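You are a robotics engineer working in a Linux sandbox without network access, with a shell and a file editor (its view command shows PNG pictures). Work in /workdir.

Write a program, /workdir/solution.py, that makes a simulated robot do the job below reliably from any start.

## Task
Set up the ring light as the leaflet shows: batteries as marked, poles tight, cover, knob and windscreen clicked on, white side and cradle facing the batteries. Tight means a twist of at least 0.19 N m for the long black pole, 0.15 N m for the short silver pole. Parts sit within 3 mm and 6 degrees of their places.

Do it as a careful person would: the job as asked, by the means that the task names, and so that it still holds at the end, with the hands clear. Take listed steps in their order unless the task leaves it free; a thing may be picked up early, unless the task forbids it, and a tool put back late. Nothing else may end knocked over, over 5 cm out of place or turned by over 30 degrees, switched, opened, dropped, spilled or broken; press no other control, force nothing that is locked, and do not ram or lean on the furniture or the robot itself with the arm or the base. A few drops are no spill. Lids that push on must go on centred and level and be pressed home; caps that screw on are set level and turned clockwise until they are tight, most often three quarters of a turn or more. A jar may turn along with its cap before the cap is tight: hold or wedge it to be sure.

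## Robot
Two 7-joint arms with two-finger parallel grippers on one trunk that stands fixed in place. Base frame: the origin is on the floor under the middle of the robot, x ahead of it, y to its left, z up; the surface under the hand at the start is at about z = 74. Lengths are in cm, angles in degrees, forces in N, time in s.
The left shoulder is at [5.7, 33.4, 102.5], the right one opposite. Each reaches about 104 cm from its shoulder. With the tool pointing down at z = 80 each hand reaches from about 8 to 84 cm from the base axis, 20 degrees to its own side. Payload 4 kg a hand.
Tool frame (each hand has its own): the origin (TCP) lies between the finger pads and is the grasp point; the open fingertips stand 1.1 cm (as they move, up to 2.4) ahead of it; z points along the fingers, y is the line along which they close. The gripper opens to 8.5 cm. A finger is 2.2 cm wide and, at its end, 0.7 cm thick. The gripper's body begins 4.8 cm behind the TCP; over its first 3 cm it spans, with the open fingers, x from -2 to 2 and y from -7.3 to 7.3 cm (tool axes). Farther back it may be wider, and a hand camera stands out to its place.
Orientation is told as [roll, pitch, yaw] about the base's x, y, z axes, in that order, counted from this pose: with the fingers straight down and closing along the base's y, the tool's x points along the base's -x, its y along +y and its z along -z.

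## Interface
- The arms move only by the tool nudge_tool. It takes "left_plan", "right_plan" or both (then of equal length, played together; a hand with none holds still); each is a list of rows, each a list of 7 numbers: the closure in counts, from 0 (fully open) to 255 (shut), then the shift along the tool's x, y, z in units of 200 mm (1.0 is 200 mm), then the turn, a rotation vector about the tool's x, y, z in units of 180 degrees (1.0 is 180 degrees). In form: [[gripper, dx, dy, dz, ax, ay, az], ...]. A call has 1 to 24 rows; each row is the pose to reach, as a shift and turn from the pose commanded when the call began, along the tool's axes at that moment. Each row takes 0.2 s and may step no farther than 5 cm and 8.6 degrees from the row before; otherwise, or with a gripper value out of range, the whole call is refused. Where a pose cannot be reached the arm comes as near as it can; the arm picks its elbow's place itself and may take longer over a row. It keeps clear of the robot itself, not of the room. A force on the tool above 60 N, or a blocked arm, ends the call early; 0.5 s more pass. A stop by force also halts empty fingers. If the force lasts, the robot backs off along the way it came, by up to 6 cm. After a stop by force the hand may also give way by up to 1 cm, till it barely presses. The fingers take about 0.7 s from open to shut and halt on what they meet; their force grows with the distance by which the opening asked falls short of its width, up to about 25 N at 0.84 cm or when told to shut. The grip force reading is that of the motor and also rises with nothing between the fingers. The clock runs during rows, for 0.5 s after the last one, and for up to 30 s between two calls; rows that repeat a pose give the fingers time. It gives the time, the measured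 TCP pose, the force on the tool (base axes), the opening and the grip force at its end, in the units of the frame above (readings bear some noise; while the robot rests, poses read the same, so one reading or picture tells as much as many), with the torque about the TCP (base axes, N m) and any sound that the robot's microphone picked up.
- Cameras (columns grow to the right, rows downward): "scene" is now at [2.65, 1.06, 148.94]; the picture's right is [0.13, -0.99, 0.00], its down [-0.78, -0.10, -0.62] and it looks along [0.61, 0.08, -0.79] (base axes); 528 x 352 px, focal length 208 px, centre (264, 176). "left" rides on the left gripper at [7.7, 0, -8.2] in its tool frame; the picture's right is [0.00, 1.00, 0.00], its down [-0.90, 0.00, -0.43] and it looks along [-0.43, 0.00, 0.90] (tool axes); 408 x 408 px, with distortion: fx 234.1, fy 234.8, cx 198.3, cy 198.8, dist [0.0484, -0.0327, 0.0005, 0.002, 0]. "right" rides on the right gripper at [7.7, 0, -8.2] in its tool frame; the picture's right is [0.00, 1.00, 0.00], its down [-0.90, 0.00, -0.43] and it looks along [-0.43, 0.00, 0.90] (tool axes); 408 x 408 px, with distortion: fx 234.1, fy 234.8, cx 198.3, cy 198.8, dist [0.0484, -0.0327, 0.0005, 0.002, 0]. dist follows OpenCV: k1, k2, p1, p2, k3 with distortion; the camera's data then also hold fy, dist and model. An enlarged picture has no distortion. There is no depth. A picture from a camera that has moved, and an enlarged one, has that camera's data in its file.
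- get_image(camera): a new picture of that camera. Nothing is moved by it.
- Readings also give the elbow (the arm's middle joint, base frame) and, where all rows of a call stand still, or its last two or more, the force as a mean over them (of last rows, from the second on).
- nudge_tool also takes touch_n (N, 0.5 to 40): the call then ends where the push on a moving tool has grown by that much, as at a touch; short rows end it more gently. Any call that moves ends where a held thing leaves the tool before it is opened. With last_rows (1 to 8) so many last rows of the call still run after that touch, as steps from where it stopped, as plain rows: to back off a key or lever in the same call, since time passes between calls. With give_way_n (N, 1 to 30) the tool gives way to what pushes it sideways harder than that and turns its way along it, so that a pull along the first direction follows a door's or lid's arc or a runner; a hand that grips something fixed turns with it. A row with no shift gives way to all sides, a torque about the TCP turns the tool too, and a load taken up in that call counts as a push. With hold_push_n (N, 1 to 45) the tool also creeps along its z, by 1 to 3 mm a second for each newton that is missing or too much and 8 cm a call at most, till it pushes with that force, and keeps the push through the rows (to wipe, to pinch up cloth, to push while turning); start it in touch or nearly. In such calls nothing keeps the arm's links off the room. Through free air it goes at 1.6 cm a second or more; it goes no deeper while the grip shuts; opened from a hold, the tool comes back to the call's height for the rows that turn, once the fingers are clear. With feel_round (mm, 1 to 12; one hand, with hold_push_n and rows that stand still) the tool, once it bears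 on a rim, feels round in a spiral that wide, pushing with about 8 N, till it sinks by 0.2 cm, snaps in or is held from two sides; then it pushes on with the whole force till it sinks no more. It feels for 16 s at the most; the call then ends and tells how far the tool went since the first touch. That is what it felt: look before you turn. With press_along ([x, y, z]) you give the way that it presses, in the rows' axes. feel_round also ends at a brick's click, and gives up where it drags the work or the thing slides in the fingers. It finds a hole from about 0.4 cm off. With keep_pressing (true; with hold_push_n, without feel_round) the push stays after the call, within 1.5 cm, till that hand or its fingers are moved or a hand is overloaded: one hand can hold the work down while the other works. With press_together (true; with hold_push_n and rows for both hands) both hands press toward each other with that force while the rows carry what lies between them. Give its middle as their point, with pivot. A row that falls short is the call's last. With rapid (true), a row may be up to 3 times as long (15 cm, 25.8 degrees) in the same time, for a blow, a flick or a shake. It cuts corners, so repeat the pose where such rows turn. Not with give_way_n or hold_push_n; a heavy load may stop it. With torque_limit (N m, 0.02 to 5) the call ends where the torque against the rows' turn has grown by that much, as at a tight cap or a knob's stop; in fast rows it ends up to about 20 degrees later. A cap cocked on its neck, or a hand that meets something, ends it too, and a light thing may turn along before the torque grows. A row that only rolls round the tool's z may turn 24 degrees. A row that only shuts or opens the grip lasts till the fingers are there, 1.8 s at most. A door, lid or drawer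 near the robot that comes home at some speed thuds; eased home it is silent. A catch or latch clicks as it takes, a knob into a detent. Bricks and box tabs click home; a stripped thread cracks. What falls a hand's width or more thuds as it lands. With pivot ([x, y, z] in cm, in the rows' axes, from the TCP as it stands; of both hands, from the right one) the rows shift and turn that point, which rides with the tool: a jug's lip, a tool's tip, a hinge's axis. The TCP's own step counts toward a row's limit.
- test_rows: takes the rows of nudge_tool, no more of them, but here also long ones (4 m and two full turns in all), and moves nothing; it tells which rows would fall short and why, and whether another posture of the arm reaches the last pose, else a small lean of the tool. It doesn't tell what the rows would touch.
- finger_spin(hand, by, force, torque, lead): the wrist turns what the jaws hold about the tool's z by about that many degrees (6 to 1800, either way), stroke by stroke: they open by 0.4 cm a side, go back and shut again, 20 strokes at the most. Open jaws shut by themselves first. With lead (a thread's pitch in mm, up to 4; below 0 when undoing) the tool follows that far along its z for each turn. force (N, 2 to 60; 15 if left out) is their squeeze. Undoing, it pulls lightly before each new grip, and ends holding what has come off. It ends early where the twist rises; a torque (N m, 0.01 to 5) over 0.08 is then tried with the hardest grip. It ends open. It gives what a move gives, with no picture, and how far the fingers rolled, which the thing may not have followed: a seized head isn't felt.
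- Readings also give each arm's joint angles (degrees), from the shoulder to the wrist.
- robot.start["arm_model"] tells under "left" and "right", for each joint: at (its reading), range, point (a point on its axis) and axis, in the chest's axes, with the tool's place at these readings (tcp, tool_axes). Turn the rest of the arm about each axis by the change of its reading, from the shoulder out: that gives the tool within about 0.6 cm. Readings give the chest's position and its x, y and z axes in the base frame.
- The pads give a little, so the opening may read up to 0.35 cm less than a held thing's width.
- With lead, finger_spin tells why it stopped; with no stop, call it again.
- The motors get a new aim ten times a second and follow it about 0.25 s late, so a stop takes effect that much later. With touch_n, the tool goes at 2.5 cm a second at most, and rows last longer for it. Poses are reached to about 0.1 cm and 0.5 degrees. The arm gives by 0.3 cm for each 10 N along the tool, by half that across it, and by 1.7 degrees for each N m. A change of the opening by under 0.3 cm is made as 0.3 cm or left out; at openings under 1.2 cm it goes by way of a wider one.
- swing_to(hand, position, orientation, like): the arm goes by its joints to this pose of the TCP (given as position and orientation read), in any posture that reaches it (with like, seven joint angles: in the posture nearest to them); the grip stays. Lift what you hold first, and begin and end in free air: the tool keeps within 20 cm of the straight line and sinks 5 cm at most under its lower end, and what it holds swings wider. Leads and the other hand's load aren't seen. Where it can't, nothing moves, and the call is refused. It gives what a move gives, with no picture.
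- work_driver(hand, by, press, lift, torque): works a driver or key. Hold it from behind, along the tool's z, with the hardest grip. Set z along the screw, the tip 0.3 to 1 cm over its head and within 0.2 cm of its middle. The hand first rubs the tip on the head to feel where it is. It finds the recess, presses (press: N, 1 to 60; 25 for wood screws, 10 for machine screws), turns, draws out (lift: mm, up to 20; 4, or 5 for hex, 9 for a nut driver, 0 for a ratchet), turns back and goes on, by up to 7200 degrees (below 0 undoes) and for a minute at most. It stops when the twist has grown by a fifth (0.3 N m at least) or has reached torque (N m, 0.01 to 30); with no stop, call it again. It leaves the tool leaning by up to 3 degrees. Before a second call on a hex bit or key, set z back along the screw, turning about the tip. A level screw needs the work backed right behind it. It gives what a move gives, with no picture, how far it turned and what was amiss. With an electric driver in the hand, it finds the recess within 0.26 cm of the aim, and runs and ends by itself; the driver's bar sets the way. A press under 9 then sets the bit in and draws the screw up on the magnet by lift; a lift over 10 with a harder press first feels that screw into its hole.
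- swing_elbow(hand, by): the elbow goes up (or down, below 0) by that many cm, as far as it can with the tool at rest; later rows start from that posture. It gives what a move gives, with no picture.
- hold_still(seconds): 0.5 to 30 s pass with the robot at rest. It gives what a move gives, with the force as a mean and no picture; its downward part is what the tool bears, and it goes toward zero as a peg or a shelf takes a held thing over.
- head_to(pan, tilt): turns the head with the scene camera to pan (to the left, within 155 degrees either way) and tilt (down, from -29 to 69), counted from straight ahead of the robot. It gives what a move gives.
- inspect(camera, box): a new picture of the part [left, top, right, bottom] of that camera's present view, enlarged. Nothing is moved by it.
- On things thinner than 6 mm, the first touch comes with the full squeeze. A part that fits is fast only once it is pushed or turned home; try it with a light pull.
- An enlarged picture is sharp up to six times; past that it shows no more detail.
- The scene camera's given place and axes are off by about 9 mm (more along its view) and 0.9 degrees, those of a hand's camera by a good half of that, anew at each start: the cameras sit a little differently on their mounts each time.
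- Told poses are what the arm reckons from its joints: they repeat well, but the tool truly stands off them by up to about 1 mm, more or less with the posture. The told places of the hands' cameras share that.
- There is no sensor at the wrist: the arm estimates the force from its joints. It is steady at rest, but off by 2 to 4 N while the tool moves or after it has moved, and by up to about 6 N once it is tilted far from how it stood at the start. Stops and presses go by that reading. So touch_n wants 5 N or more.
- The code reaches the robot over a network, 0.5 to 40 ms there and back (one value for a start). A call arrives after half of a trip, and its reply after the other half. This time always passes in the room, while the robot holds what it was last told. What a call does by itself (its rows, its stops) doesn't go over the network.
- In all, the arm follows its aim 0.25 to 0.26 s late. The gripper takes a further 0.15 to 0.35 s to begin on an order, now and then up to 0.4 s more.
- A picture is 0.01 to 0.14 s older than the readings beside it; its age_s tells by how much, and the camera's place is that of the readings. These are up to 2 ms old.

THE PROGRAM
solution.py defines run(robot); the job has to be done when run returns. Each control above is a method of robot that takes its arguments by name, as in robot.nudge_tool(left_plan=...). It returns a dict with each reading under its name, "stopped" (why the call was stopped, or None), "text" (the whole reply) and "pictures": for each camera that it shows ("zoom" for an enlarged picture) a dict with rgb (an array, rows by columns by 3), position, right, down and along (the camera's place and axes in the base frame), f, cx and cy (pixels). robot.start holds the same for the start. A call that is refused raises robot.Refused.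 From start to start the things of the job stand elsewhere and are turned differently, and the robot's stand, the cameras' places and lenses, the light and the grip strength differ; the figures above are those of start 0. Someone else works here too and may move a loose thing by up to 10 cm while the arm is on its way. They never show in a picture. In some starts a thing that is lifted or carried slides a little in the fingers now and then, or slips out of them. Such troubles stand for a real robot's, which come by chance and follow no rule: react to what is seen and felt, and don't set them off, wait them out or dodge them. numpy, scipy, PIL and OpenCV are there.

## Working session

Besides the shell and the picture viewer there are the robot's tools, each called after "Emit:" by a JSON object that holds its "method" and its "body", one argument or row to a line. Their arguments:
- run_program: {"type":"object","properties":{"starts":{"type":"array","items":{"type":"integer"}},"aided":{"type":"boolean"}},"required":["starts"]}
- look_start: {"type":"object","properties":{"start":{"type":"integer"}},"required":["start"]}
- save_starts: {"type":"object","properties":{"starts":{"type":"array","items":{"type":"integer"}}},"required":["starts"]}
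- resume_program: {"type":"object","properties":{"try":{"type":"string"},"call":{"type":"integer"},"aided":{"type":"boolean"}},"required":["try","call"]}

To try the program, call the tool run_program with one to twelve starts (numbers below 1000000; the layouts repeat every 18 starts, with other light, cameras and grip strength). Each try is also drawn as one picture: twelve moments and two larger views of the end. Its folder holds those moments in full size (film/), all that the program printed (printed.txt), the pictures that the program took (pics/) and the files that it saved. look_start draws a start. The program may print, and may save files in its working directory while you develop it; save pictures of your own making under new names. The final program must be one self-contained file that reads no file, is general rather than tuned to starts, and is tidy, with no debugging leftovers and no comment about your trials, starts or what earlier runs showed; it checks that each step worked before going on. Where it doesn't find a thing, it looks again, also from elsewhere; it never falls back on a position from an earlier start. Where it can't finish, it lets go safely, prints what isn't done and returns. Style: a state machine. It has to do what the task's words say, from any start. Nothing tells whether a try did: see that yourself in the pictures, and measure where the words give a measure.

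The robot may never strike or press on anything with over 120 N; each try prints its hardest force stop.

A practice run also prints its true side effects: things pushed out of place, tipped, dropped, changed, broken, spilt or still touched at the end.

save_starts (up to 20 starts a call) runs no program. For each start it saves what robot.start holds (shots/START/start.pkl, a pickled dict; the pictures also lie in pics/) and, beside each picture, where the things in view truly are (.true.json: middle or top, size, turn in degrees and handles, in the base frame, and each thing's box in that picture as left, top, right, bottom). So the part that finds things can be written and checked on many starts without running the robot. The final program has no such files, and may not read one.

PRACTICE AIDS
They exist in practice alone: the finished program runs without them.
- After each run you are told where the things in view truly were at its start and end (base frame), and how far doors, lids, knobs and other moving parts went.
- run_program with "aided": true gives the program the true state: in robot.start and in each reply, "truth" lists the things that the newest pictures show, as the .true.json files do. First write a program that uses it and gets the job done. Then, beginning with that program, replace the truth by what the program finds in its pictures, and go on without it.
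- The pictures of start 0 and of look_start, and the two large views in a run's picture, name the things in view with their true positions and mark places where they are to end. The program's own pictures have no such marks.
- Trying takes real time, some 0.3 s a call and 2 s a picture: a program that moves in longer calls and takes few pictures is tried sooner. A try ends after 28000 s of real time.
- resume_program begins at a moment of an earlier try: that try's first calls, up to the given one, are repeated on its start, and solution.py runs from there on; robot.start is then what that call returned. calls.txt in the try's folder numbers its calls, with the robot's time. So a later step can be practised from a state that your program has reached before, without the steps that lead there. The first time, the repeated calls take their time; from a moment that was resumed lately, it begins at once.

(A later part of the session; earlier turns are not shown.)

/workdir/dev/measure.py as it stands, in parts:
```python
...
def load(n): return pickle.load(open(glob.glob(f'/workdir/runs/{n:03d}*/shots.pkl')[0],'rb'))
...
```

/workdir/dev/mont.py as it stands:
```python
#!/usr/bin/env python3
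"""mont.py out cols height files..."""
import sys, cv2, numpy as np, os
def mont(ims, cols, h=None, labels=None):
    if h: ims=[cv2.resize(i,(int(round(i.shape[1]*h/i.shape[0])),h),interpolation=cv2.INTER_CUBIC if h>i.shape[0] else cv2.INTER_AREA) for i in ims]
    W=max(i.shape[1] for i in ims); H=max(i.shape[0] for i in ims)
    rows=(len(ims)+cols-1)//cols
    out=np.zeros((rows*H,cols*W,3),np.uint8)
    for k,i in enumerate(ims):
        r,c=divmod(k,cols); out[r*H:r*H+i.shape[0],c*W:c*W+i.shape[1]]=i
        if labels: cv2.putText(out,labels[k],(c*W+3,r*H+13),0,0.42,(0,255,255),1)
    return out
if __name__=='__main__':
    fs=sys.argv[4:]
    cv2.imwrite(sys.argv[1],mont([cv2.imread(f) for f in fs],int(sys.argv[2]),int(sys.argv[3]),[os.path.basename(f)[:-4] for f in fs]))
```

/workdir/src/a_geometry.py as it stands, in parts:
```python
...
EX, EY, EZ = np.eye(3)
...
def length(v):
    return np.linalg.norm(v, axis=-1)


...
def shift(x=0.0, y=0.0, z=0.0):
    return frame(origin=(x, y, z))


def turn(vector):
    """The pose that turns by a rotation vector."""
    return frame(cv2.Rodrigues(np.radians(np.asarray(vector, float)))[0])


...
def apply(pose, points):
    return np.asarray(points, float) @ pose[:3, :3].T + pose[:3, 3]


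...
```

Emit:
{"method": "run_program", "body": {
  "starts": [18,20,22,24,26,27,29,30,35],
  "aided": true
}}

```text
start 18: the program ran to its end; ended at 64 s after 49 calls; force stops 0; side effects: none; picture: runs/017_start18/film.png
truly, at the start (base frame, cm): ring light foot middle [58.5, 7.0, 77.8], turned -90.0 degrees; crossbar middle [60.6, 31.3, 76.3], turned -90.0 degrees; small light ring middle [64.3, -22.5, 84.4], turned -74.0 degrees; phone cradle middle [54.2, -30.1, 79.6], turned -74.0 degrees; microphone middle [61.3, -24.8, 79.3], turned 111.0 degrees; battery middle [53.5, 15.3, 74.7], turned -180.0 degrees; battery middle [52.0, 50.1, 74.7], turned -11.0 degrees; battery middle [66.8, 21.9, 74.7], turned 95.0 degrees; battery cover middle [44.2, 25.5, 76.7], turned 168.0 degrees; dimmer knob middle [66.1, 40.4, 75.4], turned -6.0 degrees; long black pole middle [47.5, -24.2, 79.3], turned 108.0 degrees; short silver pole middle [71.7, -14.6, 75.3], turned -72.0 degrees; foam windscreen middle [48.5, -15.3, 77.0], turned 147.0 degrees; battery parts board middle [54.1, 31.3, 74.9], turned -90.0 degrees; ring parts board middle [57.2, -21.4, 75.5], turned -74.0 degrees
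truly, at the end (base frame, cm): ring light foot middle [58.5, 7.0, 77.8], turned -90.0 degrees; crossbar middle [60.6, 31.3, 76.3], turned -90.0 degrees; small light ring middle [64.3, -22.5, 84.4], turned -74.0 degrees; phone cradle middle [54.2, -30.1, 79.6], turned -74.0 degrees; microphone middle [61.3, -24.8, 79.3], turned 111.0 degrees; battery middle [53.5, 15.3, 74.7], turned -180.0 degrees; battery middle [52.0, 50.1, 74.7], turned -11.0 degrees; battery middle [66.8, 21.9, 74.7], turned 95.0 degrees; battery cover middle [44.2, 25.5, 76.7], turned 168.0 degrees; dimmer knob middle [66.1, 40.4, 75.4], turned -6.0 degrees; long black pole middle [47.5, -24.2, 79.3], turned 108.0 degrees; short silver pole middle [71.7, -14.6, 75.3], turned -72.0 degrees; foam windscreen middle [48.5, -15.3, 77.0], turned 147.0 degrees; ring parts board middle [57.2, -21.4, 75.5], turned -74.0 degrees; battery parts board middle [54.1, 31.3, 74.9], turned -90.0 degrees

start 20: the program ran to its end; ended at 63 s after 49 calls; force stops 0; side effects: none; picture: runs/017_start20/film.png
truly, at the start (base frame, cm): ring light foot middle [58.5, 7.0, 77.8], turned -90.0 degrees; crossbar middle [60.4, 32.3, 76.3], turned -87.0 degrees; small light ring middle [63.0, -23.9, 84.4], turned -93.0 degrees; phone cradle middle [51.1, -27.9, 79.6], turned -93.0 degrees; microphone middle [58.8, -8.0, 79.3], turned 39.0 degrees; battery middle [69.0, 27.8, 74.7], turned -82.0 degrees; battery middle [54.6, 44.2, 75.8], turned -91.0 degrees; battery middle [47.2, 34.7, 76.2], turned 3.0 degrees; battery cover middle [49.8, 26.7, 76.7], turned -131.0 degrees; dimmer knob middle [54.4, 16.8, 75.2], turned 16.0 degrees; long black pole middle [73.9, -19.6, 75.3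], turned 84.0 degrees; short silver pole middle [46.6, -24.6, 78.6], turned -5.0 degrees; foam windscreen middle [49.9, -7.8, 77.0], turned 162.0 degrees; ring parts board middle [56.7, -20.6, 75.5], turned -93.0 degrees; battery parts board middle [53.9, 31.9, 74.9], turned -87.0 degrees
truly, at the end (base frame, cm): ring light foot middle [58.5, 7.0, 77.8], turned -90.0 degrees; crossbar middle [60.4, 32.3, 76.3], turned -87.0 degrees; small light ring middle [63.0, -23.9, 84.4], turned -93.0 degrees; phone cradle middle [51.1, -27.9, 79.6], turned -93.0 degrees; microphone middle [58.8, -8.0, 79.3], turned 39.0 degrees; battery middle [69.0, 27.8, 74.7], turned -82.0 degrees; battery middle [54.6, 44.2, 75.8], turned -91.0 degrees; battery middle [47.2, 34.7, 76.2], turned 3.0 degrees; battery cover middle [49.8, 26.7, 76.7], turned -131.0 degrees; dimmer knob middle [54.4, 16.8, 75.2], turned 16.0 degrees; long black pole middle [73.9, -19.6, 75.3], turned 84.0 degrees; short silver pole middle [46.6, -24.6, 78.6], turned -5.0 degrees; foam windscreen middle [49.9, -7.8, 77.0], turned 162.0 degrees; ring parts board middle [56.7, -20.6, 75.5], turned -93.0 degrees; battery parts board middle [53.9, 31.9, 74.9], turned -87.0 degrees

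start 22: the program ran to its end; ended at 64 s after 49 calls; force stops 0; side effects: none; picture: runs/017_start22/film.png
truly, at the start (base frame, cm): ring light foot middle [58.5, -3.0, 77.8], turned -90.0 degrees; crossbar middle [62.5, 21.5, 76.3], turned -90.0 degrees; small light ring middle [61.7, -28.9, 84.4], turned -92.0 degrees; phone cradle middle [49.8, -33.1, 79.6], turned -92.0 degrees; microphone middle [59.0, -43.7, 75.1], turned 172.0 degrees; battery middle [49.1, 37.6, 74.7], turned -160.0 degrees; battery middle [49.5, 27.8, 76.2], turned 0.0 degrees; battery middle [44.8, 19.9, 75.5], turned -10.0 degrees; battery cover middle [48.9, 11.0, 76.7], turned 163.0 degrees; dimmer knob middle [58.1, 26.8, 76.0], turned -58.0 degrees; long black pole middle [56.4, -34.7, 79.3], turned -169.0 degrees; short silver pole middle [69.2, -31.0, 75.2], turned -89.0 degrees; foam windscreen middle [55.8, -19.1, 77.0], turned 107.0 degrees; ring parts board middle [55.3, -25.8, 75.5], turned -92.0 degrees; battery parts board middle [56.0, 21.5, 74.9], turned -90.0 degrees
truly, at the end (base frame, cm): ring light foot middle [58.5, -3.0, 77.8], turned -90.0 degrees; crossbar middle [62.5, 21.5, 76.3], turned -90.0 degrees; small light ring middle [61.7, -28.9, 84.4], turned -92.0 degrees; phone cradle middle [49.8, -33.1, 79.6], turned -92.0 degrees; microphone middle [59.0, -43.7, 75.1], turned 172.0 degrees; battery middle [49.1, 37.6, 74.7], turned -160.0 degrees; battery middle [49.5, 27.8, 76.2], turned 0.0 degrees; battery middle [44.8, 19.9, 75.5], turned -10.0 degrees; battery cover middle [48.9, 11.0, 76.7], turned 163.0 degrees; dimmer knob middle [58.1, 26.8, 76.0], turned -58.0 degrees; long black pole middle [56.4, -34.7,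 79.3], turned -169.0 degrees; short silver pole middle [69.2, -31.0, 75.2], turned -89.0 degrees; foam windscreen middle [55.8, -19.1, 77.0], turned 107.0 degrees; battery parts board middle [56.0, 21.5, 74.9], turned -90.0 degrees; ring parts board middle [55.3, -25.8, 75.5], turned -92.0 degrees

start 24: the program ran to its end; ended at 63 s after 49 calls; force stops 0; side effects: none; picture: runs/017_start24/film.png
truly, at the start (base frame, cm): ring light foot middle [67.2, 12.4, 77.8], turned -74.0 degrees; crossbar middle [74.0, 36.7, 76.3], turned -92.0 degrees; small light ring middle [70.9, -15.2, 84.4], turned -89.0 degrees; phone cradle middle [59.2, -19.9, 79.6], turned -89.0 degrees; microphone middle [55.0, -20.2, 79.3], turned 20.0 degrees; battery middle [56.3, 50.8, 74.7], turned -103.0 degrees; battery middle [67.9, 35.8, 75.8], turned 104.0 degrees; battery middle [60.4, 56.1, 74.7], turned -145.0 degrees; battery cover middle [59.1, 29.7, 76.7], turned 26.0 degrees; dimmer knob middle [56.0, 39.7, 75.4], turned 69.0 degrees; long black pole middle [67.0, -15.3, 79.3], turned -1.0 degrees; short silver pole middle [78.9, -20.4, 75.3], turned 106.0 degrees; foam windscreen middle [65.4, -8.5, 77.0], turned -82.0 degrees; ring parts board middle [64.4, -12.3, 75.5], turned -89.0 degrees; battery parts board middle [67.5, 36.9, 74.9], turned -92.0 degrees
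truly, at the end (base frame, cm): ring light foot middle [67.2, 12.4, 77.8], turned -74.0 degrees; crossbar middle [74.0, 36.7, 76.3], turned -92.0 degrees; small light ring middle [70.9, -15.2, 84.4], turned -89.0 degrees; phone cradle middle [59.2, -19.9, 79.6], turned -89.0 degrees; microphone middle [55.0, -20.2, 79.3], turned 20.0 degrees; battery middle [56.3, 50.8, 74.7], turned -103.0 degrees; battery middle [67.9, 35.8, 75.8], turned 104.0 degrees; battery middle [60.4, 56.1, 74.7], turned -145.0 degrees; battery cover middle [59.1, 29.7, 76.7], turned 26.0 degrees; dimmer knob middle [56.0, 39.7, 75.4], turned 69.0 degrees; long black pole middle [67.0, -15.3, 79.3], turned -1.0 degrees; short silver pole middle [78.9, -20.4, 75.3], turned 106.0 degrees; foam windscreen middle [65.4, -8.5, 77.0], turned -82.0 degrees; ring parts board middle [64.4, -12.3, 75.5], turned -89.0 degrees

start 26: the program ran to its end; ended at 57 s after 49 calls; force stops 0; side effects: none; picture: runs/017_start26/film.png
truly, at the start (base frame, cm): ring light foot middle [65.6, 5.4, 77.8], turned 89.0 degrees; crossbar middle [76.1, 29.5, 76.3], turned -92.0 degrees; small light ring middle [73.1, -23.6, 84.4], turned -93.0 degrees; phone cradle middle [61.1, -27.5, 79.6], turned -93.0 degrees; microphone middle [81.7, -20.4, 75.0], turned 84.0 degrees; battery middle [64.3, 44.8, 74.7], turned 154.0 degrees; battery middle [63.4, 32.9, 75.8], turned 72.0 degrees; battery middle [71.1, 38.4, 75.8], turned -61.0 degrees; battery cover middle [65.0, 21.3, 76.7], turned 130.0 degrees; dimmer knob middle [58.4, 43.2, 74.9], turned 66.0 degrees; long black pole middle [65.6, -30.3, 79.3], turned -113.0 degrees; short silver pole middle [68.7, -8.3, 78.6],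 turned 140.0 degrees; foam windscreen middle [68.3, -22.5, 77.0], turned -3.0 degrees; battery parts board middle [69.6, 29.7, 74.9], turned -92.0 degrees
truly, at the end (base frame, cm): ring light foot middle [65.6, 5.4, 77.8], turned 89.0 degrees; crossbar middle [76.1, 29.5, 76.3], turned -92.0 degrees; small light ring middle [73.1, -23.6, 84.4], turned -93.0 degrees; phone cradle middle [61.1, -27.5, 79.6], turned -93.0 degrees; microphone middle [81.7, -20.4, 75.0], turned 84.0 degrees; battery middle [64.3, 44.8, 74.7], turned 154.0 degrees; battery middle [63.4, 32.9, 75.8], turned 72.0 degrees; battery middle [71.1, 38.4, 75.8], turned -61.0 degrees; battery cover middle [65.0, 21.3, 76.7], turned 130.0 degrees; dimmer knob middle [58.4, 43.2, 74.9], turned 66.0 degrees; long black pole middle [65.6, -30.3, 79.3], turned -113.0 degrees; short silver pole middle [68.7, -8.3, 78.6], turned 140.0 degrees; foam windscreen middle [68.3, -22.5, 77.0], turned -3.0 degrees

start 27: the program ran to its end; ended at 63 s after 49 calls; force stops 0; side effects: none; picture: runs/017_start27/film.png
truly, at the start (base frame, cm): ring light foot middle [54.1, 1.9, 77.8], turned 179.0 degrees; crossbar middle [71.0, 28.9, 76.3], turned 73.0 degrees; small light ring middle [67.5, -25.5, 84.4], turned -90.0 degrees; phone cradle middle [55.7, -30.0, 79.6], turned -90.0 degrees; microphone middle [72.8, -8.5, 78.2], turned 156.0 degrees; battery middle [62.2, 30.6, 75.8], turned -169.0 degrees; battery middle [54.5, 32.8, 76.2], turned 0.0 degrees; battery middle [52.6, 19.4, 75.8], turned -29.0 degrees; battery cover middle [71.8, 11.9, 76.3], turned -88.0 degrees; dimmer knob middle [49.1, 38.0, 74.9], turned 156.0 degrees; long black pole middle [72.9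, -24.8, 78.2], turned 172.0 degrees; short silver pole middle [61.1, -40.2, 75.2], turned -14.0 degrees; foam windscreen middle [53.6, -10.6, 77.0], turned -51.0 degrees; battery parts board middle [61.0, 26.5, 74.9], turned -90.0 degrees; ring parts board middle [61.0, -22.5, 75.5], turned -90.0 degrees
truly, at the end (base frame, cm): ring light foot middle [54.1, 1.9, 77.8], turned 179.0 degrees; crossbar middle [71.0, 28.9, 76.3], turned 73.0 degrees; small light ring middle [67.5, -25.5, 84.4], turned -90.0 degrees; phone cradle middle [55.7, -30.0, 79.6], turned -90.0 degrees; microphone middle [72.8, -8.5, 78.2], turned 156.0 degrees; battery middle [62.2, 30.6, 75.8], turned -169.0 degrees; battery middle [54.5, 32.8, 76.2], turned 0.0 degrees; battery middle [52.6, 19.4, 75.8], turned -29.0 degrees; battery cover middle [71.8, 11.9, 76.3], turned -88.0 degrees; dimmer knob middle [49.1, 38.0, 74.9], turned 156.0 degrees; long black pole middle [72.9, -24.8, 78.2], turned 172.0 degrees; short silver pole middle [61.1, -40.2, 75.2], turned -14.0 degrees; foam windscreen middle [53.6, -10.6, 77.0], turned -51.0 degrees; battery parts board middle [61.0, 26.5, 74.9], turned -90.0 degrees; ring parts board middle [61.0, -22.5, 75.5], turned -90.0 degrees

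start 29: the program ran to its end; ended at 63 s after 49 calls; force stops 0; side effects: none; picture: runs/017_start29/film.png
truly, at the start (base frame, cm): ring light foot middle [64.7, 2.8, 77.8], turned 1.0 degrees; crossbar middle [77.5, 23.6, 76.3], turned 91.0 degrees; small light ring middle [76.6, -26.0, 84.4], turned -93.0 degrees; phone cradle middle [64.6, -29.8, 79.6], turned -93.0 degrees; microphone middle [73.8, -5.5, 75.0], turned -4.0 degrees; battery middle [73.6, 43.3, 74.7], turned -138.0 degrees; battery middle [71.7, 29.8, 75.8], turned -21.0 degrees; battery middle [65.8, 27.2, 75.8], turned 119.0 degrees; battery cover middle [66.1, 20.1, 76.7], turned -93.0 degrees; dimmer knob middle [70.6, 41.1, 75.3], turned -22.0 degrees; long black pole middle [71.9, -28.5, 79.3], turned 131.0 degrees; short silver pole middle [82.1, -23.4, 77.5], turned -167.0 degrees; foam windscreen middle [71.9, -22.7, 77.0], turned -24.0 degrees; battery parts board middle [70.9, 26.9, 74.9], turned -93.0 degrees; ring parts board middle [70.3, -22.6, 75.5], turned -93.0 degrees
truly, at the end (base frame, cm): ring light foot middle [64.7, 2.8, 77.8], turned 1.0 degrees; crossbar middle [77.5, 23.6, 76.3], turned 91.0 degrees; small light ring middle [76.6, -26.0, 84.4], turned -93.0 degrees; phone cradle middle [64.6, -29.8, 79.6], turned -93.0 degrees; microphone middle [73.8, -5.5, 75.0], turned -4.0 degrees; battery middle [73.6, 43.3, 74.7], turned -138.0 degrees; battery middle [71.7, 29.8, 75.8], turned -21.0 degrees; battery middle [65.8, 27.2, 75.8], turned 119.0 degrees; battery cover middle [66.1, 20.1, 76.7], turned -93.0 degrees; dimmer knob middle [70.6, 41.1, 75.3], turned -22.0 degrees; long black pole middle [71.9, -28.5, 79.3], turned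 131.0 degrees; short silver pole middle [82.1, -23.4, 77.5], turned -167.0 degrees; foam windscreen middle [71.9, -22.7, 77.0], turned -24.0 degrees

start 30: the program ran to its end; ended at 58 s after 49 calls; force stops 0; side effects: none; picture: runs/017_start30/film.png
truly, at the start (base frame, cm): ring light foot middle [63.5, 12.0, 77.8], turned -90.0 degrees; crossbar middle [66.3, 41.3, 76.3], turned 87.0 degrees; small light ring middle [68.4, -16.9, 84.4], turned -77.0 degrees; phone cradle middle [57.9, -23.8, 79.6], turned -77.0 degrees; microphone middle [63.1, -18.7, 79.3], turned 135.0 degrees; battery middle [74.2, 37.7, 74.7], turned -73.0 degrees; battery middle [53.0, 52.1, 74.7], turned 134.0 degrees; battery middle [72.7, 27.8, 75.4], turned -22.0 degrees; battery cover middle [52.7, 25.3, 76.7], turned 100.0 degrees; dimmer knob middle [59.1, 50.6, 75.2], turned -18.0 degrees; long black pole middle [57.8, 2.4, 76.3], turned 46.0 degrees; short silver pole middle [57.7, -8.9, 78.6], turned -133.0 degrees; foam windscreen middle [75.3, -8.9, 75.7], turned 82.0 degrees; battery parts board middle [61.0, 35.8, 74.9], turned -91.0 degrees; ring parts board middle [61.4, -15.4, 75.5], turned -77.0 degrees; side panel tube middle [76.2, 62.7, 74.5], turned -85.0 degrees
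truly, at the end (base frame, cm): ring light foot middle [63.5, 12.0, 77.8], turned -90.0 degrees; crossbar middle [66.3, 41.3, 76.3], turned 87.0 degrees; small light ring middle [68.4, -16.9, 84.4], turned -77.0 degrees; phone cradle middle [57.9, -23.8, 79.6], turned -77.0 degrees; microphone middle [63.1, -18.7, 79.3], turned 135.0 degrees; battery middle [74.2, 37.7, 74.7], turned -73.0 degrees; battery middle [53.0, 52.1, 74.7], turned 134.0 degrees; battery middle [72.7, 27.8, 75.4], turned -22.0 degrees; battery cover middle [52.7, 25.3, 76.7], turned 100.0 degrees; dimmer knob middle [59.1, 50.6, 75.2], turned -18.0 degrees; long black pole middle [57.8, 2.4, 76.3], turned 46.0 degrees; short silver pole middle [57.7, -8.9, 78.6], turned -133.0 degrees; foam windscreen middle [75.3, -8.9, 75.7], turned 82.0 degrees; ring parts board middle [61.4, -15.4, 75.5], turned -77.0 degrees; battery parts board middle [61.0, 35.8, 74.9], turned -91.0 degrees

start 35: the program ran to its end; ended at 63 s after 49 calls; force stops 0; side effects: none; picture: runs/017_start35/film.png
truly, at the start (base frame, cm): ring light foot middle [68.5, 7.0, 77.8], turned -90.0 degrees; crossbar middle [72.9, 33.3, 76.3], turned -80.0 degrees; small light ring middle [73.2, -23.0, 84.4], turned -96.0 degrees; phone cradle middle [60.9, -26.2, 79.6], turned -96.0 degrees; microphone middle [68.9, -16.7, 79.3], turned 72.0 degrees; battery middle [60.4, 49.0, 74.7], turned -34.0 degrees; battery middle [78.0, 44.4, 74.7], turned -77.0 degrees; battery middle [66.2, 34.4, 75.8], turned 96.0 degrees; battery cover middle [59.3, 24.6, 76.7], turned -67.0 degrees; dimmer knob middle [54.5, 32.5, 75.2], turned -75.0 degrees; long black pole middle [83.3, -24.4, 75.3],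 turned -100.0 degrees; short silver pole middle [80.4, -27.9, 75.3], turned -90.0 degrees; foam windscreen middle [66.9, -22.7, 77.0], turned 86.0 degrees; ring parts board middle [67.0, -19.3, 75.5], turned -96.0 degrees; battery parts board middle [66.5, 32.2, 74.9], turned -80.0 degrees
truly, at the end (base frame, cm): ring light foot middle [68.5, 7.0, 77.8], turned -90.0 degrees; crossbar middle [72.9, 33.3, 76.3], turned -80.0 degrees; small light ring middle [73.2, -23.0, 84.4], turned -96.0 degrees; phone cradle middle [60.9, -26.2, 79.6], turned -96.0 degrees; microphone middle [68.9, -16.7, 79.3], turned 72.0 degrees; battery middle [60.4, 49.0, 74.7], turned -34.0 degrees; battery middle [78.0, 44.4, 74.7], turned -77.0 degrees; battery middle [66.2, 34.4, 75.8], turned 96.0 degrees; battery cover middle [59.3, 24.6, 76.7], turned -67.0 degrees; dimmer knob middle [54.5, 32.5, 75.2], turned -75.0 degrees; long black pole middle [83.3, -24.4, 75.3], turned -100.0 degrees; short silver pole middle [80.4, -27.9, 75.3], turned -90.0 degrees; foam windscreen middle [66.9, -22.7, 77.0], turned 86.0 degrees
```

```bash
cd /workdir; grep -H "^grip" runs/0{17,18,19,20,21,22,23,24,25}*/log.txt
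```

```text
runs/017_start18/log.txt:grip 22.2 64.1
runs/017_start20/log.txt:grip 22.7 63.2
runs/017_start22/log.txt:grip 21.4 64.2
runs/017_start24/log.txt:grip 32.4 63.3
runs/017_start26/log.txt:grip 36.0 57.1
runs/017_start27/log.txt:grip 33.7 63.5
runs/017_start29/log.txt:grip 31.0 62.9
runs/017_start30/log.txt:grip 22.4 57.9
runs/017_start35/log.txt:grip 32.0 63.2grep: runs/018*/log.txt: No such file or directory
grep: runs/019*/log.txt: No such file or directory
grep: runs/020*/log.txt: No such file or directory
grep: runs/021*/log.txt: No such file or directory
grep: runs/022*/log.txt: No such file or directory
grep: runs/023*/log.txt: No such file or directory
grep: runs/024*/log.txt: No such file or directory
grep: runs/025*/log.txt: No such file or directory
```

Emit:
{"method": "run_program", "body": {
  "starts": [19,21,25,28,31,32,33,34],
  "aided": true
}}

```text
start 19: the program ran to its end; ended at 64 s after 49 calls; force stops 0; side effects: none; picture: runs/018_start19/film.png
truly, at the start (base frame, cm): ring light foot middle [58.5, 2.0, 77.8], turned -90.0 degrees; crossbar middle [64.1, 28.6, 76.3], turned -87.0 degrees; small light ring middle [62.5, -23.9, 84.4], turned -89.0 degrees; phone cradle middle [50.8, -28.7, 79.6], turned -89.0 degrees; microphone middle [68.2, -30.2, 78.2], turned -109.0 degrees; battery middle [69.5, 39.4, 74.7], turned -94.0 degrees; battery middle [52.5, 40.4, 75.8], turned 174.0 degrees; battery middle [45.5, 40.7, 75.5], turned 168.0 degrees; battery cover middle [55.5, 18.8, 76.7], turned 32.0 degrees; dimmer knob middle [58.0, 29.3, 76.0], turned -7.0 degrees; long black pole middle [59.5, -40.9, 75.2], turned -3.0 degrees; short silver pole middle [57.5, -14.7, 78.6], turned 34.0 degrees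; foam windscreen middle [55.7, -23.3, 77.0], turned 51.0 degrees; ring parts board middle [56.0, -21.1, 75.5], turned -89.0 degrees; battery parts board middle [57.6, 28.3, 74.9], turned -87.0 degrees
truly, at the end (base frame, cm): ring light foot middle [58.5, 2.0, 77.8], turned -90.0 degrees; crossbar middle [64.1, 28.6, 76.3], turned -87.0 degrees; small light ring middle [62.5, -23.9, 84.4], turned -89.0 degrees; phone cradle middle [50.8, -28.7, 79.6], turned -89.0 degrees; microphone middle [68.2, -30.2, 78.2], turned -109.0 degrees; battery middle [69.5, 39.4, 74.7], turned -94.0 degrees; battery middle [52.5, 40.4, 75.8], turned 174.0 degrees; battery middle [45.5, 40.7, 75.5], turned 168.0 degrees; battery cover middle [55.5, 18.8, 76.7], turned 32.0 degrees; dimmer knob middle [58.0, 29.3, 76.0], turned -7.0 degrees; long black pole middle [59.5, -40.9, 75.2], turned -3.0 degrees; short silver pole middle [57.5, -14.7, 78.6], turned 34.0 degrees; foam windscreen middle [55.7, -23.3, 77.0], turned 51.0 degrees; battery parts board middle [57.6, 28.3, 74.9], turned -87.0 degrees; ring parts board middle [56.0, -21.1, 75.5], turned -89.0 degrees

start 21: the program ran to its end; ended at 63 s after 49 calls; force stops 0; side effects: none; picture: runs/018_start21/film.png
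truly, at the start (base frame, cm): ring light foot middle [63.5, -3.0, 77.8], turned -90.0 degrees; crossbar middle [69.8, 22.6, 76.3], turned -86.0 degrees; small light ring middle [68.6, -30.4, 84.4], turned -81.0 degrees; phone cradle middle [57.6, -36.7, 79.6], turned -81.0 degrees; microphone middle [62.9, -17.5, 79.3], turned 156.0 degrees; battery middle [63.8, 23.2, 75.8], turned 78.0 degrees; battery middle [49.7, 32.0, 74.7], turned 108.0 degrees; battery middle [54.5, 22.1, 75.8], turned -165.0 degrees; battery cover middle [60.2, 13.8, 76.7], turned -55.0 degrees; dimmer knob middle [57.2, 36.0, 75.4], turned -114.0 degrees; long black pole middle [50.0, -19.6, 79.3], turned 13.0 degrees; short silver pole middle [56.5, -20.3, 78.6], turned 40.0 degrees; foam windscreen middle [63.8, -40.5, 77.0], turned -89.0 degrees; ring parts board middle [61.7, -28.4, 75.5], turned -81.0 degrees; battery parts board middle [63.3, 22.2, 74.9], turned -86.0 degrees
truly, at the end (base frame, cm): ring light foot middle [63.5, -3.0, 77.8], turned -90.0 degrees; crossbar middle [69.8, 22.6, 76.3], turned -86.0 degrees; small light ring middle [68.6, -30.4, 84.4], turned -81.0 degrees; phone cradle middle [57.6, -36.7, 79.6], turned -81.0 degrees; microphone middle [62.9, -17.5, 79.3], turned 156.0 degrees; battery middle [63.8, 23.2, 75.8], turned 78.0 degrees; battery middle [49.7, 32.0, 74.7], turned 108.0 degrees; battery middle [54.5, 22.1, 75.8], turned -165.0 degrees; battery cover middle [60.2, 13.8, 76.7], turned -55.0 degrees; dimmer knob middle [57.2, 36.0, 75.4], turned -114.0 degrees; long black pole middle [50.0, -19.6, 79.3], turned 13.0 degrees; short silver pole middle [56.5, -20.3, 78.6], turned 40.0 degrees; foam windscreen middle [63.8, -40.5, 77.0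], turned -89.0 degrees; battery parts board middle [63.3, 22.2, 74.9], turned -86.0 degrees; ring parts board middle [61.7, -28.4, 75.5], turned -81.0 degrees

start 25: the program ran to its end; ended at 63 s after 49 calls; force stops 0; side effects: none; picture: runs/018_start25/film.png
truly, at the start (base frame, cm): ring light foot middle [58.5, -8.0, 77.8], turned -90.0 degrees; crossbar middle [64.9, 16.1, 76.3], turned -92.0 degrees; small light ring middle [61.7, -34.1, 84.4], turned -82.0 degrees; phone cradle middle [50.6, -40.2, 79.6], turned -82.0 degrees; microphone middle [68.6, -23.7, 75.4], turned 103.0 degrees; battery middle [55.3, 27.8, 75.8], turned -75.0 degrees; battery middle [60.4, 23.8, 75.8], turned -88.0 degrees; battery middle [57.6, 20.0, 75.8], turned 59.0 degrees; battery cover middle [56.2, 6.1, 76.7], turned 179.0 degrees; dimmer knob middle [60.5, 30.7, 75.3], turned 30.0 degrees; long black pole middle [56.6, -31.7, 79.3], turned 115.0 degrees; short silver pole middle [55.8, -42.7, 78.6], turned 122.0 degrees; foam windscreen middle [44.6, -28.7, 77.0], turned -110.0 degrees; ring parts board middle [54.9, -32.0, 75.5], turned -82.0 degrees; battery parts board middle [58.4, 16.4, 74.9], turned -92.0 degrees
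truly, at the end (base frame, cm): ring light foot middle [58.5, -8.0, 77.8], turned -90.0 degrees; crossbar middle [64.9, 16.1, 76.3], turned -92.0 degrees; small light ring middle [61.7, -34.1, 84.4], turned -82.0 degrees; phone cradle middle [50.6, -40.2, 79.6], turned -82.0 degrees; microphone middle [68.6, -23.7, 75.4], turned 103.0 degrees; battery middle [55.3, 27.8, 75.8], turned -75.0 degrees; battery middle [60.4, 23.8, 75.8], turned -88.0 degrees; battery middle [57.6, 20.0, 75.8], turned 59.0 degrees; battery cover middle [56.2, 6.1, 76.7], turned 179.0 degrees; dimmer knob middle [60.5, 30.7, 75.3], turned 30.0 degrees; long black pole middle [56.6, -31.7, 79.3], turned 115.0 degrees; short silver pole middle [55.8, -42.7, 78.6], turned 122.0 degrees; foam windscreen middle [44.6, -28.7, 77.0], turned -110.0 degrees; battery parts board middle [58.4, 16.4, 74.9], turned -92.0 degrees; ring parts board middle [54.9, -32.0, 75.5], turned -82.0 degrees

start 28: the program ran to its end; ended at 64 s after 49 calls; force stops 0; side effects: none; picture: runs/018_start28/film.png
truly, at the start (base frame, cm): ring light foot middle [54.5, 1.9, 77.8], turned 99.0 degrees; crossbar middle [62.5, 26.5, 76.3], turned -90.0 degrees; small light ring middle [63.1, -26.9, 84.4], turned -90.0 degrees; phone cradle middle [51.3, -31.4, 79.6], turned -90.0 degrees; microphone middle [45.0, -21.8, 78.2], turned 154.0 degrees; battery middle [57.5, 42.9, 74.7], turned 159.0 degrees; battery middle [42.9, 43.7, 74.7], turned 41.0 degrees; battery middle [67.7, 15.3, 74.7], turned -91.0 degrees; battery cover middle [51.5, 19.5, 76.7], turned -90.0 degrees; dimmer knob middle [54.9, 25.8, 76.0], turned 66.0 degrees; long black pole middle [72.5, -29.2, 75.2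], turned 83.0 degrees; short silver pole middle [53.6, -11.6, 78.6], turned 14.0 degrees; foam windscreen middle [53.3, -20.9, 77.0], turned -22.0 degrees; battery parts board middle [56.0, 26.5, 74.9], turned -90.0 degrees; ring parts board middle [56.6, -23.9, 75.5], turned -90.0 degrees
truly, at the end (base frame, cm): ring light foot middle [54.5, 1.9, 77.8], turned 99.0 degrees; crossbar middle [62.5, 26.5, 76.3], turned -90.0 degrees; small light ring middle [63.1, -26.9, 84.4], turned -90.0 degrees; phone cradle middle [51.3, -31.4, 79.6], turned -90.0 degrees; microphone middle [45.0, -21.8, 78.2], turned 154.0 degrees; battery middle [57.5, 42.9, 74.7], turned 159.0 degrees; battery middle [42.9, 43.7, 74.7], turned 41.0 degrees; battery middle [67.7, 15.3, 74.7], turned -91.0 degrees; battery cover middle [51.5, 19.5, 76.7], turned -90.0 degrees; dimmer knob middle [54.9, 25.8, 76.0], turned 66.0 degrees; long black pole middle [72.5, -29.2, 75.2], turned 83.0 degrees; short silver pole middle [53.6, -11.6, 78.6], turned 14.0 degrees; foam windscreen middle [53.3, -20.9, 77.0], turned -22.0 degrees; ring parts board middle [56.6, -23.9, 75.5], turned -90.0 degrees; battery parts board middle [56.0, 26.5, 74.9], turned -90.0 degrees

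start 31: the program ran to its end; ended at 66 s after 49 calls; force stops 0; side effects: none; picture: runs/018_start31/film.png
truly, at the start (base frame, cm): ring light foot middle [68.5, -3.0, 77.8], turned -90.0 degrees; crossbar middle [74.8, 21.1, 76.3], turned -83.0 degrees; small light ring middle [74.0, -29.3, 84.4], turned -83.0 degrees; phone cradle middle [62.8, -35.1, 79.6], turned -83.0 degrees; microphone middle [69.5, -18.8, 79.3], turned -26.0 degrees; battery middle [55.1, 30.9, 75.3], turned 154.0 degrees; battery middle [57.8, 22.0, 75.8], turned 115.0 degrees; battery middle [68.8, 22.8, 75.8], turned -94.0 degrees; battery cover middle [59.7, 13.3, 76.7], turned 70.0 degrees; dimmer knob middle [62.7, 34.1, 74.9], turned 108.0 degrees; long black pole middle [57.1, -45.5, 75.2], turned -18.0 degrees; short silver pole middle [72.3, -14.0, 78.6], turned -118.0 degrees; foam windscreen middle [53.7, -17.0, 76.4], turned -91.0 degrees; ring parts board middle [67.2, -27.0, 75.5], turned -83.0 degrees; battery parts board middle [68.4, 20.3, 74.9], turned -83.0 degrees
truly, at the end (base frame, cm): ring light foot middle [68.5, -3.0, 77.8], turned -90.0 degrees; crossbar middle [74.8, 21.1, 76.3], turned -83.0 degrees; small light ring middle [74.0, -29.3, 84.4], turned -83.0 degrees; phone cradle middle [62.8, -35.1, 79.6], turned -83.0 degrees; microphone middle [69.5, -18.8, 79.3], turned -26.0 degrees; battery middle [55.1, 30.9, 75.3], turned 154.0 degrees; battery middle [57.8, 22.0, 75.8], turned 115.0 degrees; battery middle [68.8, 22.8, 75.8], turned -94.0 degrees; battery cover middle [59.7, 13.3, 76.7], turned 70.0 degrees; dimmer knob middle [62.7, 34.1, 74.9], turned 108.0 degrees; long black pole middle [57.1, -45.5,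 75.2], turned -18.0 degrees; short silver pole middle [72.3, -14.0, 78.6], turned -118.0 degrees; foam windscreen middle [53.7, -17.0, 76.4], turned -91.0 degrees

start 32: the program ran to its end; ended at 64 s after 49 calls; force stops 0; side effects: none; picture: runs/018_start32/film.png
truly, at the start (base frame, cm): ring light foot middle [63.5, 12.0, 77.8], turned -90.0 degrees; crossbar middle [71.4, 33.8, 76.3], turned -94.0 degrees; small light ring middle [70.0, -16.7, 84.4], turned -95.0 degrees; phone cradle middle [57.8, -20.2, 79.6], turned -95.0 degrees; microphone middle [67.1, 0.8, 78.2], turned 164.0 degrees; battery middle [60.3, 37.1, 75.8], turned -57.0 degrees; battery middle [60.5, 48.0, 75.8], turned 10.0 degrees; battery middle [66.4, 47.3, 75.8], turned -80.0 degrees; battery cover middle [54.4, 26.6, 76.7], turned 130.0 degrees; dimmer knob middle [65.8, 38.4, 76.0], turned -160.0 degrees; long black pole middle [62.4, -11.6, 79.3], turned 99.0 degrees; short silver pole middle [54.8, -3.2, 78.6], turned 171.0 degrees; foam windscreen middle [49.1, -30.9, 75.7], turned 80.0 degrees; ring parts board middle [63.7, -13.2, 75.5], turned -95.0 degrees; battery parts board middle [61.1, 35.6, 74.9], turned -91.0 degrees
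truly, at the end (base frame, cm): ring light foot middle [63.5, 12.0, 77.8], turned -90.0 degrees; crossbar middle [71.4, 33.8, 76.3], turned -94.0 degrees; small light ring middle [70.0, -16.7, 84.4], turned -95.0 degrees; phone cradle middle [57.8, -20.2, 79.6], turned -95.0 degrees; microphone middle [67.1, 0.8, 78.2], turned 164.0 degrees; battery middle [60.3, 37.1, 75.8], turned -57.0 degrees; battery middle [60.5, 48.0, 75.8], turned 10.0 degrees; battery middle [66.4, 47.3, 75.8], turned -80.0 degrees; battery cover middle [54.4, 26.6, 76.7], turned 130.0 degrees; dimmer knob middle [65.8, 38.4, 76.0], turned -160.0 degrees; long black pole middle [62.4, -11.6, 79.3], turned 99.0 degrees; short silver pole middle [54.8, -3.2, 78.6], turned 171.0 degrees; foam windscreen middle [49.1, -30.9, 75.7], turned 80.0 degrees; battery parts board middle [61.1, 35.6, 74.9], turned -91.0 degrees

start 33: the program ran to its end; ended at 58 s after 49 calls; force stops 0; side effects: none; picture: runs/018_start33/film.png
truly, at the start (base frame, cm): ring light foot middle [58.5, 7.0, 77.8], turned -90.0 degrees; crossbar middle [62.9, 40.6, 76.3], turned 86.0 degrees; small light ring middle [65.4, -18.5, 84.4], turned -83.0 degrees; phone cradle middle [54.2, -24.4, 79.6], turned -83.0 degrees; microphone middle [53.7, -7.3, 79.3], turned 10.0 degrees; battery middle [61.6, 20.7, 75.8], turned 113.0 degrees; battery middle [50.2, 47.4, 74.7], turned -130.0 degrees; battery middle [47.4, 49.1, 74.7], turned 8.0 degrees; battery cover middle [52.9, 23.0, 76.7], turned -9.0 degrees; dimmer knob middle [44.1, 18.9, 75.4], turned -93.0 degrees; long black pole middle [60.5, -34.5, 75.3], turned 16.0 degrees; short silver pole middle [58.6, -24.3, 78.6], turned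 -10.0 degrees; foam windscreen middle [44.5, -19.6, 75.7], turned 107.0 degrees; battery parts board middle [56.0, 31.3, 74.9], turned -91.0 degrees; ring parts board middle [58.6, -16.3, 75.5], turned -83.0 degrees; side panel tube middle [71.2, 57.7, 74.5], turned -85.0 degrees
truly, at the end (base frame, cm): ring light foot middle [58.5, 7.0, 77.8], turned -90.0 degrees; crossbar middle [62.9, 40.6, 76.3], turned 86.0 degrees; small light ring middle [65.4, -18.5, 84.4], turned -83.0 degrees; phone cradle middle [54.2, -24.4, 79.6], turned -83.0 degrees; microphone middle [53.7, -7.3, 79.3], turned 10.0 degrees; battery middle [61.6, 20.7, 75.8], turned 113.0 degrees; battery middle [50.2, 47.4, 74.7], turned -130.0 degrees; battery middle [47.4, 49.1, 74.7], turned 8.0 degrees; battery cover middle [52.9, 23.0, 76.7], turned -9.0 degrees; dimmer knob middle [44.1, 18.9, 75.4], turned -93.0 degrees; long black pole middle [60.5, -34.5, 75.3], turned 16.0 degrees; short silver pole middle [58.6, -24.3, 78.6], turned -10.0 degrees; foam windscreen middle [44.5, -19.6, 75.7], turned 107.0 degrees; battery parts board middle [56.0, 31.3, 74.9], turned -91.0 degrees

start 34: the program ran to its end; ended at 64 s after 49 calls; force stops 0; side effects: none; picture: runs/018_start34/film.png
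truly, at the start (base frame, cm): ring light foot middle [68.5, -3.0, 77.8], turned -90.0 degrees; crossbar middle [71.4, 21.3, 76.3], turned -94.0 degrees; small light ring middle [72.8, -31.9, 84.4], turned -91.0 degrees; phone cradle middle [60.9, -36.2, 79.6], turned -91.0 degrees; microphone middle [81.2, -33.1, 75.1], turned -83.0 degrees; battery middle [77.9, 23.1, 74.7], turned -112.0 degrees; battery middle [63.8, 42.0, 74.7], turned -14.0 degrees; battery middle [65.0, 22.2, 75.8], turned 119.0 degrees; battery cover middle [62.9, 14.0, 76.7], turned 99.0 degrees; dimmer knob middle [55.4, 27.1, 76.0], turned -111.0 degrees; long black pole middle [61.9, -21.9, 79.3], turned -100.0 degrees; short silver pole middle [53.3, -12.5, 75.3], turned -136.0 degrees; foam windscreen middle [69.4, -12.4, 75.7], turned 172.0 degrees; battery parts board middle [64.9, 21.8, 74.9], turned -94.0 degrees; ring parts board middle [66.3, -28.8, 75.5], turned -91.0 degrees
truly, at the end (base frame, cm): ring light foot middle [68.5, -3.0, 77.8], turned -90.0 degrees; crossbar middle [71.4, 21.3, 76.3], turned -94.0 degrees; small light ring middle [72.8, -31.9, 84.4], turned -91.0 degrees; phone cradle middle [60.9, -36.2, 79.6], turned -91.0 degrees; microphone middle [81.2, -33.1, 75.1], turned -83.0 degrees; battery middle [77.9, 23.1, 74.7], turned -112.0 degrees; battery middle [63.8, 42.0, 74.7], turned -14.0 degrees; battery middle [65.0, 22.2, 75.8], turned 119.0 degrees; battery cover middle [62.9, 14.0, 76.7], turned 99.0 degrees; dimmer knob middle [55.4, 27.1, 76.0], turned -111.0 degrees; long black pole middle [61.9, -21.9, 79.3], turned -100.0 degrees; short silver pole middle [53.3, -12.5, 75.3], turned -136.0 degrees; foam windscreen middle [69.4, -12.4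, 75.7], turned 172.0 degrees
```

```bash
cd /workdir; grep -h "^grip" runs/018*/log.txt | tr '\n' ' '; python - <<'E'
import pickle,glob,sys,cv2
sys.path.insert(0,'dev')
from mont import mont
ims=[];lab=[]
for f in sorted(glob.glob('runs/01[78]*/shots.pkl'))[::3]:
    d=pickle.load(open(f,'rb'))
    for c in d['shots']:
        if c['tag'] in('short silver pole','microphone','ring light foot') and not(c['cam']=='left' and c['tag']!='ring light foot'):
            im=c['rgb'][:,:,::-1]; im=im[:,88:440] if c['cam']=='scene' else im
            ims.append(im);lab.append(f[14:16]+c['cam'])
cv2.imwrite('v/a.png',mont(ims,14,120,lab))
E
```

```text
grip 20.1 63.9 grip 16.3 63.4 grip 32.7 62.9 grip 25.0 64.2 grip 27.7 65.8 grip 23.0 63.6 grip 21.3 57.8 grip 23.9 64.2 
```

View /workdir/v/a.png

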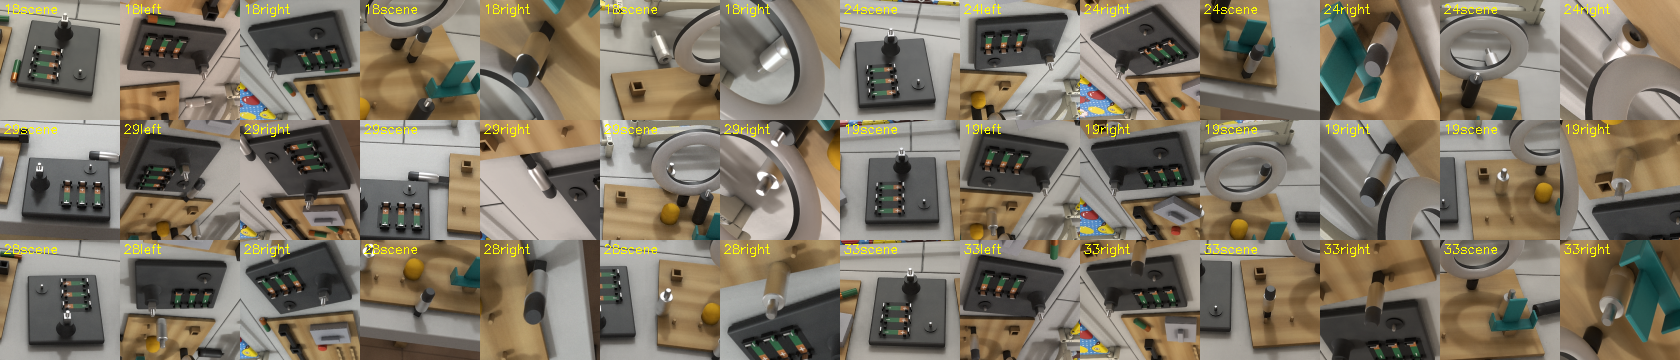

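```bash
cd /workdir && cat > dev/col.py <<'E'
import pickle,glob,sys
for f in sorted(glob.glob('/workdir/src/[abc]_*.py')): exec(open(f).read())
np.set_printoptions(precision=2,suppress=True,linewidth=200)
S={}
for f in sorted(glob.glob('/workdir/runs/01[678]*/shots.pkl')):
    d=pickle.load(open(f,'rb')); W={}
    for c in d['shots']:
        im=cv2.GaussianBlur(c['rgb'].astype(np.float32),(0,0),.7)+4; c['im']=im
        px=im[::4,::4].reshape(-1,3); L=np.log(px); ch=L[:,[0,2]]-L[:,1:2]; ok=(length(ch)<.18)&(px[:,1]>100)&(px.max(1)<250)
        if c['tag']=='survey': W.setdefault(c['cam'],[]).append(np.median(px[ok],0))
    if f[-12:-10] in('18','24','29','33'): print(f[-12:-10],{k:(np.array(v)[:,1].round(),np.log(np.median(v,0)/np.median(v,0)[1])[[0,2]]) for k,v in W.items()})
    for c in d['shots']:
        if c['tag']!='survey': continue
        w=np.median(W[c['cam']],0); R=np.c_[c['right'],c['down'],c['along']]
        for t in d['truth']:
            P=shift(*t['centre'])@turn(t['yaw']*EZ); n=t['name']
            pts={'ring light foot':[('foot',(4.5,1,-2.2))],'battery':[('green',(-.9,0,0)),('orange',(1.6,0,0))],'ring parts board':[('wood',(-5,0,-.4)),('table',(0,-13,-1.5))],'battery parts board':[('wood',(8,0,.2)),('table',(0,14,-.9))],'crossbar':[('bar',(5,0,-.4))],'small light ring':[('ring',(0,0,8))],'phone cradle':[('teal',(0,.7,1))]}.get(n,[(n,(0,0,0))])
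            for k,p in pts:
                q=(apply(P,p)-c['position'])@R; u=q[:2]/q[2]*c['f']+[c['cx'],c['cy']]
                if q[2]<5 or not(0<u[0]<c['im'].shape[1]-1 and 0<u[1]<(240 if c['cam']!='scene' else 350)) or c['f']/q[2]<5: continue
                L=np.log(c['im'][int(u[1]),int(u[0])]/w); S.setdefault(k,[]).append([L[0]-L[1],L[2]-L[1],np.exp(L.max())])
for k,v in S.items():
    v=np.array(v); print('%-20s'%k,len(v),*[np.percentile(v[:,i],[10,25,50,75,90]) for i in range(3)])
E
python dev/col.py
```

```text
Traceback (most recent call last):
  File "/workdir/dev/col.py", line 16, in <module>
    P=shift(*t['centre'])@turn(t['yaw']*EZ); n=t['name']
                               ~^^^^^^^
KeyError: 'yaw'
```

```bash
cd /workdir && sed -i "s/turn(t\['yaw'\]\*EZ)/turn(t.get('yaw',0)*EZ)/" dev/col.py && python dev/col.py | grep -v "rack\|tube\|panel\|bag\|glass\|sheet" | cut -c1-260
```

```text
18 {'left': (array([169., 170., 157., 173., 189., 183.], dtype=float32), array([ 0.09, -0.08], dtype=float32)), 'right': (array([166., 172., 171., 154., 172., 174.], dtype=float32), array([ 0.01, -0.03], dtype=float32)), 'scene': (array([175., 177.], dtype=flo
24 {'left': (array([193., 183., 180., 161., 178., 180.], dtype=float32), array([ 0.01, -0.03], dtype=float32)), 'right': (array([174., 177., 180., 177., 176., 168.], dtype=float32), array([ 0.05, -0.04], dtype=float32)), 'scene': (array([175., 174.], dtype=flo
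29 {'left': (array([187., 167., 178., 156., 163., 165.], dtype=float32), array([ 0.04, -0.05], dtype=float32)), 'right': (array([165., 162., 172., 163., 179., 166.], dtype=float32), array([ 0.07, -0.04], dtype=float32)), 'scene': (array([176., 186.], dtype=flo
33 {'left': (array([159., 165., 165., 149., 163., 167.], dtype=float32), array([ 0.03, -0.03], dtype=float32)), 'right': (array([166., 158., 163., 153., 168., 162.], dtype=float32), array([ 0.05, -0.07], dtype=float32)), 'scene': (array([164., 167.], dtype=flo
foot                 142 [-0.03 -0.03 -0.02 -0.01 -0.  ] [0.01 0.02 0.02 0.03 0.04] [0.37 0.39 0.44 0.54 0.61]
bar                  104 [-0.01  0.    0.03  0.1   0.18] [-0.25 -0.15 -0.02  0.    0.02] [0.26 0.3  0.34 0.45 0.67]
green                274 [-0.6  -0.55 -0.44 -0.28  0.  ] [-0.4  -0.36 -0.33 -0.25 -0.18] [0.41 0.51 0.59 0.65 0.75]
orange               277 [-0.    0.2   0.39  0.51  0.55] [-0.75 -0.68 -0.49 -0.33 -0.17] [0.54 0.65 0.75 0.91 1.05]
battery cover        122 [-0.02 -0.01 -0.    0.01  0.02] [0.04 0.04 0.05 0.06 0.07] [0.47 0.58 0.72 0.95 0.99]
dimmer knob          104 [0.44 0.78 0.91 0.96 0.98] [-0.32 -0.3  -0.27 -0.22 -0.12] [0.74 0.91 1.05 1.12 1.17]
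wood                 244 [-0.    0.08  0.17  0.19  0.21] [-0.38 -0.35 -0.33 -0.09  0.05] [0.61 0.82 0.93 1.   1.04]
teal                 85 [-0.96 -0.92 -0.84 -0.7  -0.49] [-0.03 -0.01  0.    0.02  0.02] [0.41 0.47 0.52 0.57 0.64]
long black pole      92 [-0.02 -0.    0.03  0.09  0.15] [-0.21 -0.12 -0.02  0.01  0.02] [0.19 0.23 0.29 0.36 0.52]
short silver pole    102 [-0.    0.01  0.02  0.05  0.1 ] [-0.12 -0.05 -0.02 -0.    0.01] [0.59 0.67 0.79 0.93 1.05]
table                193 [-0.01 -0.    0.    0.    0.01] [-0.02 -0.01 -0.    0.    0.01] [0.82 0.92 1.   1.05 1.08]
microphone           98 [-0.01  0.01  0.04  0.15  0.18] [-0.33 -0.23 -0.05 -0.    0.02] [0.33 0.48 0.67 0.8  0.99]
foam windscreen      102 [0.25 0.26 0.27 0.3  0.32] [-1.55 -1.48 -1.44 -1.4  -1.3 ] [0.73 0.92 1.05 1.17 1.23]
ring                 58 [-0.02  0.01  0.02  0.03  0.04] [-0.03 -0.01 -0.    0.01  0.02] [0.38 0.52 0.86 0.99 1.08]
```

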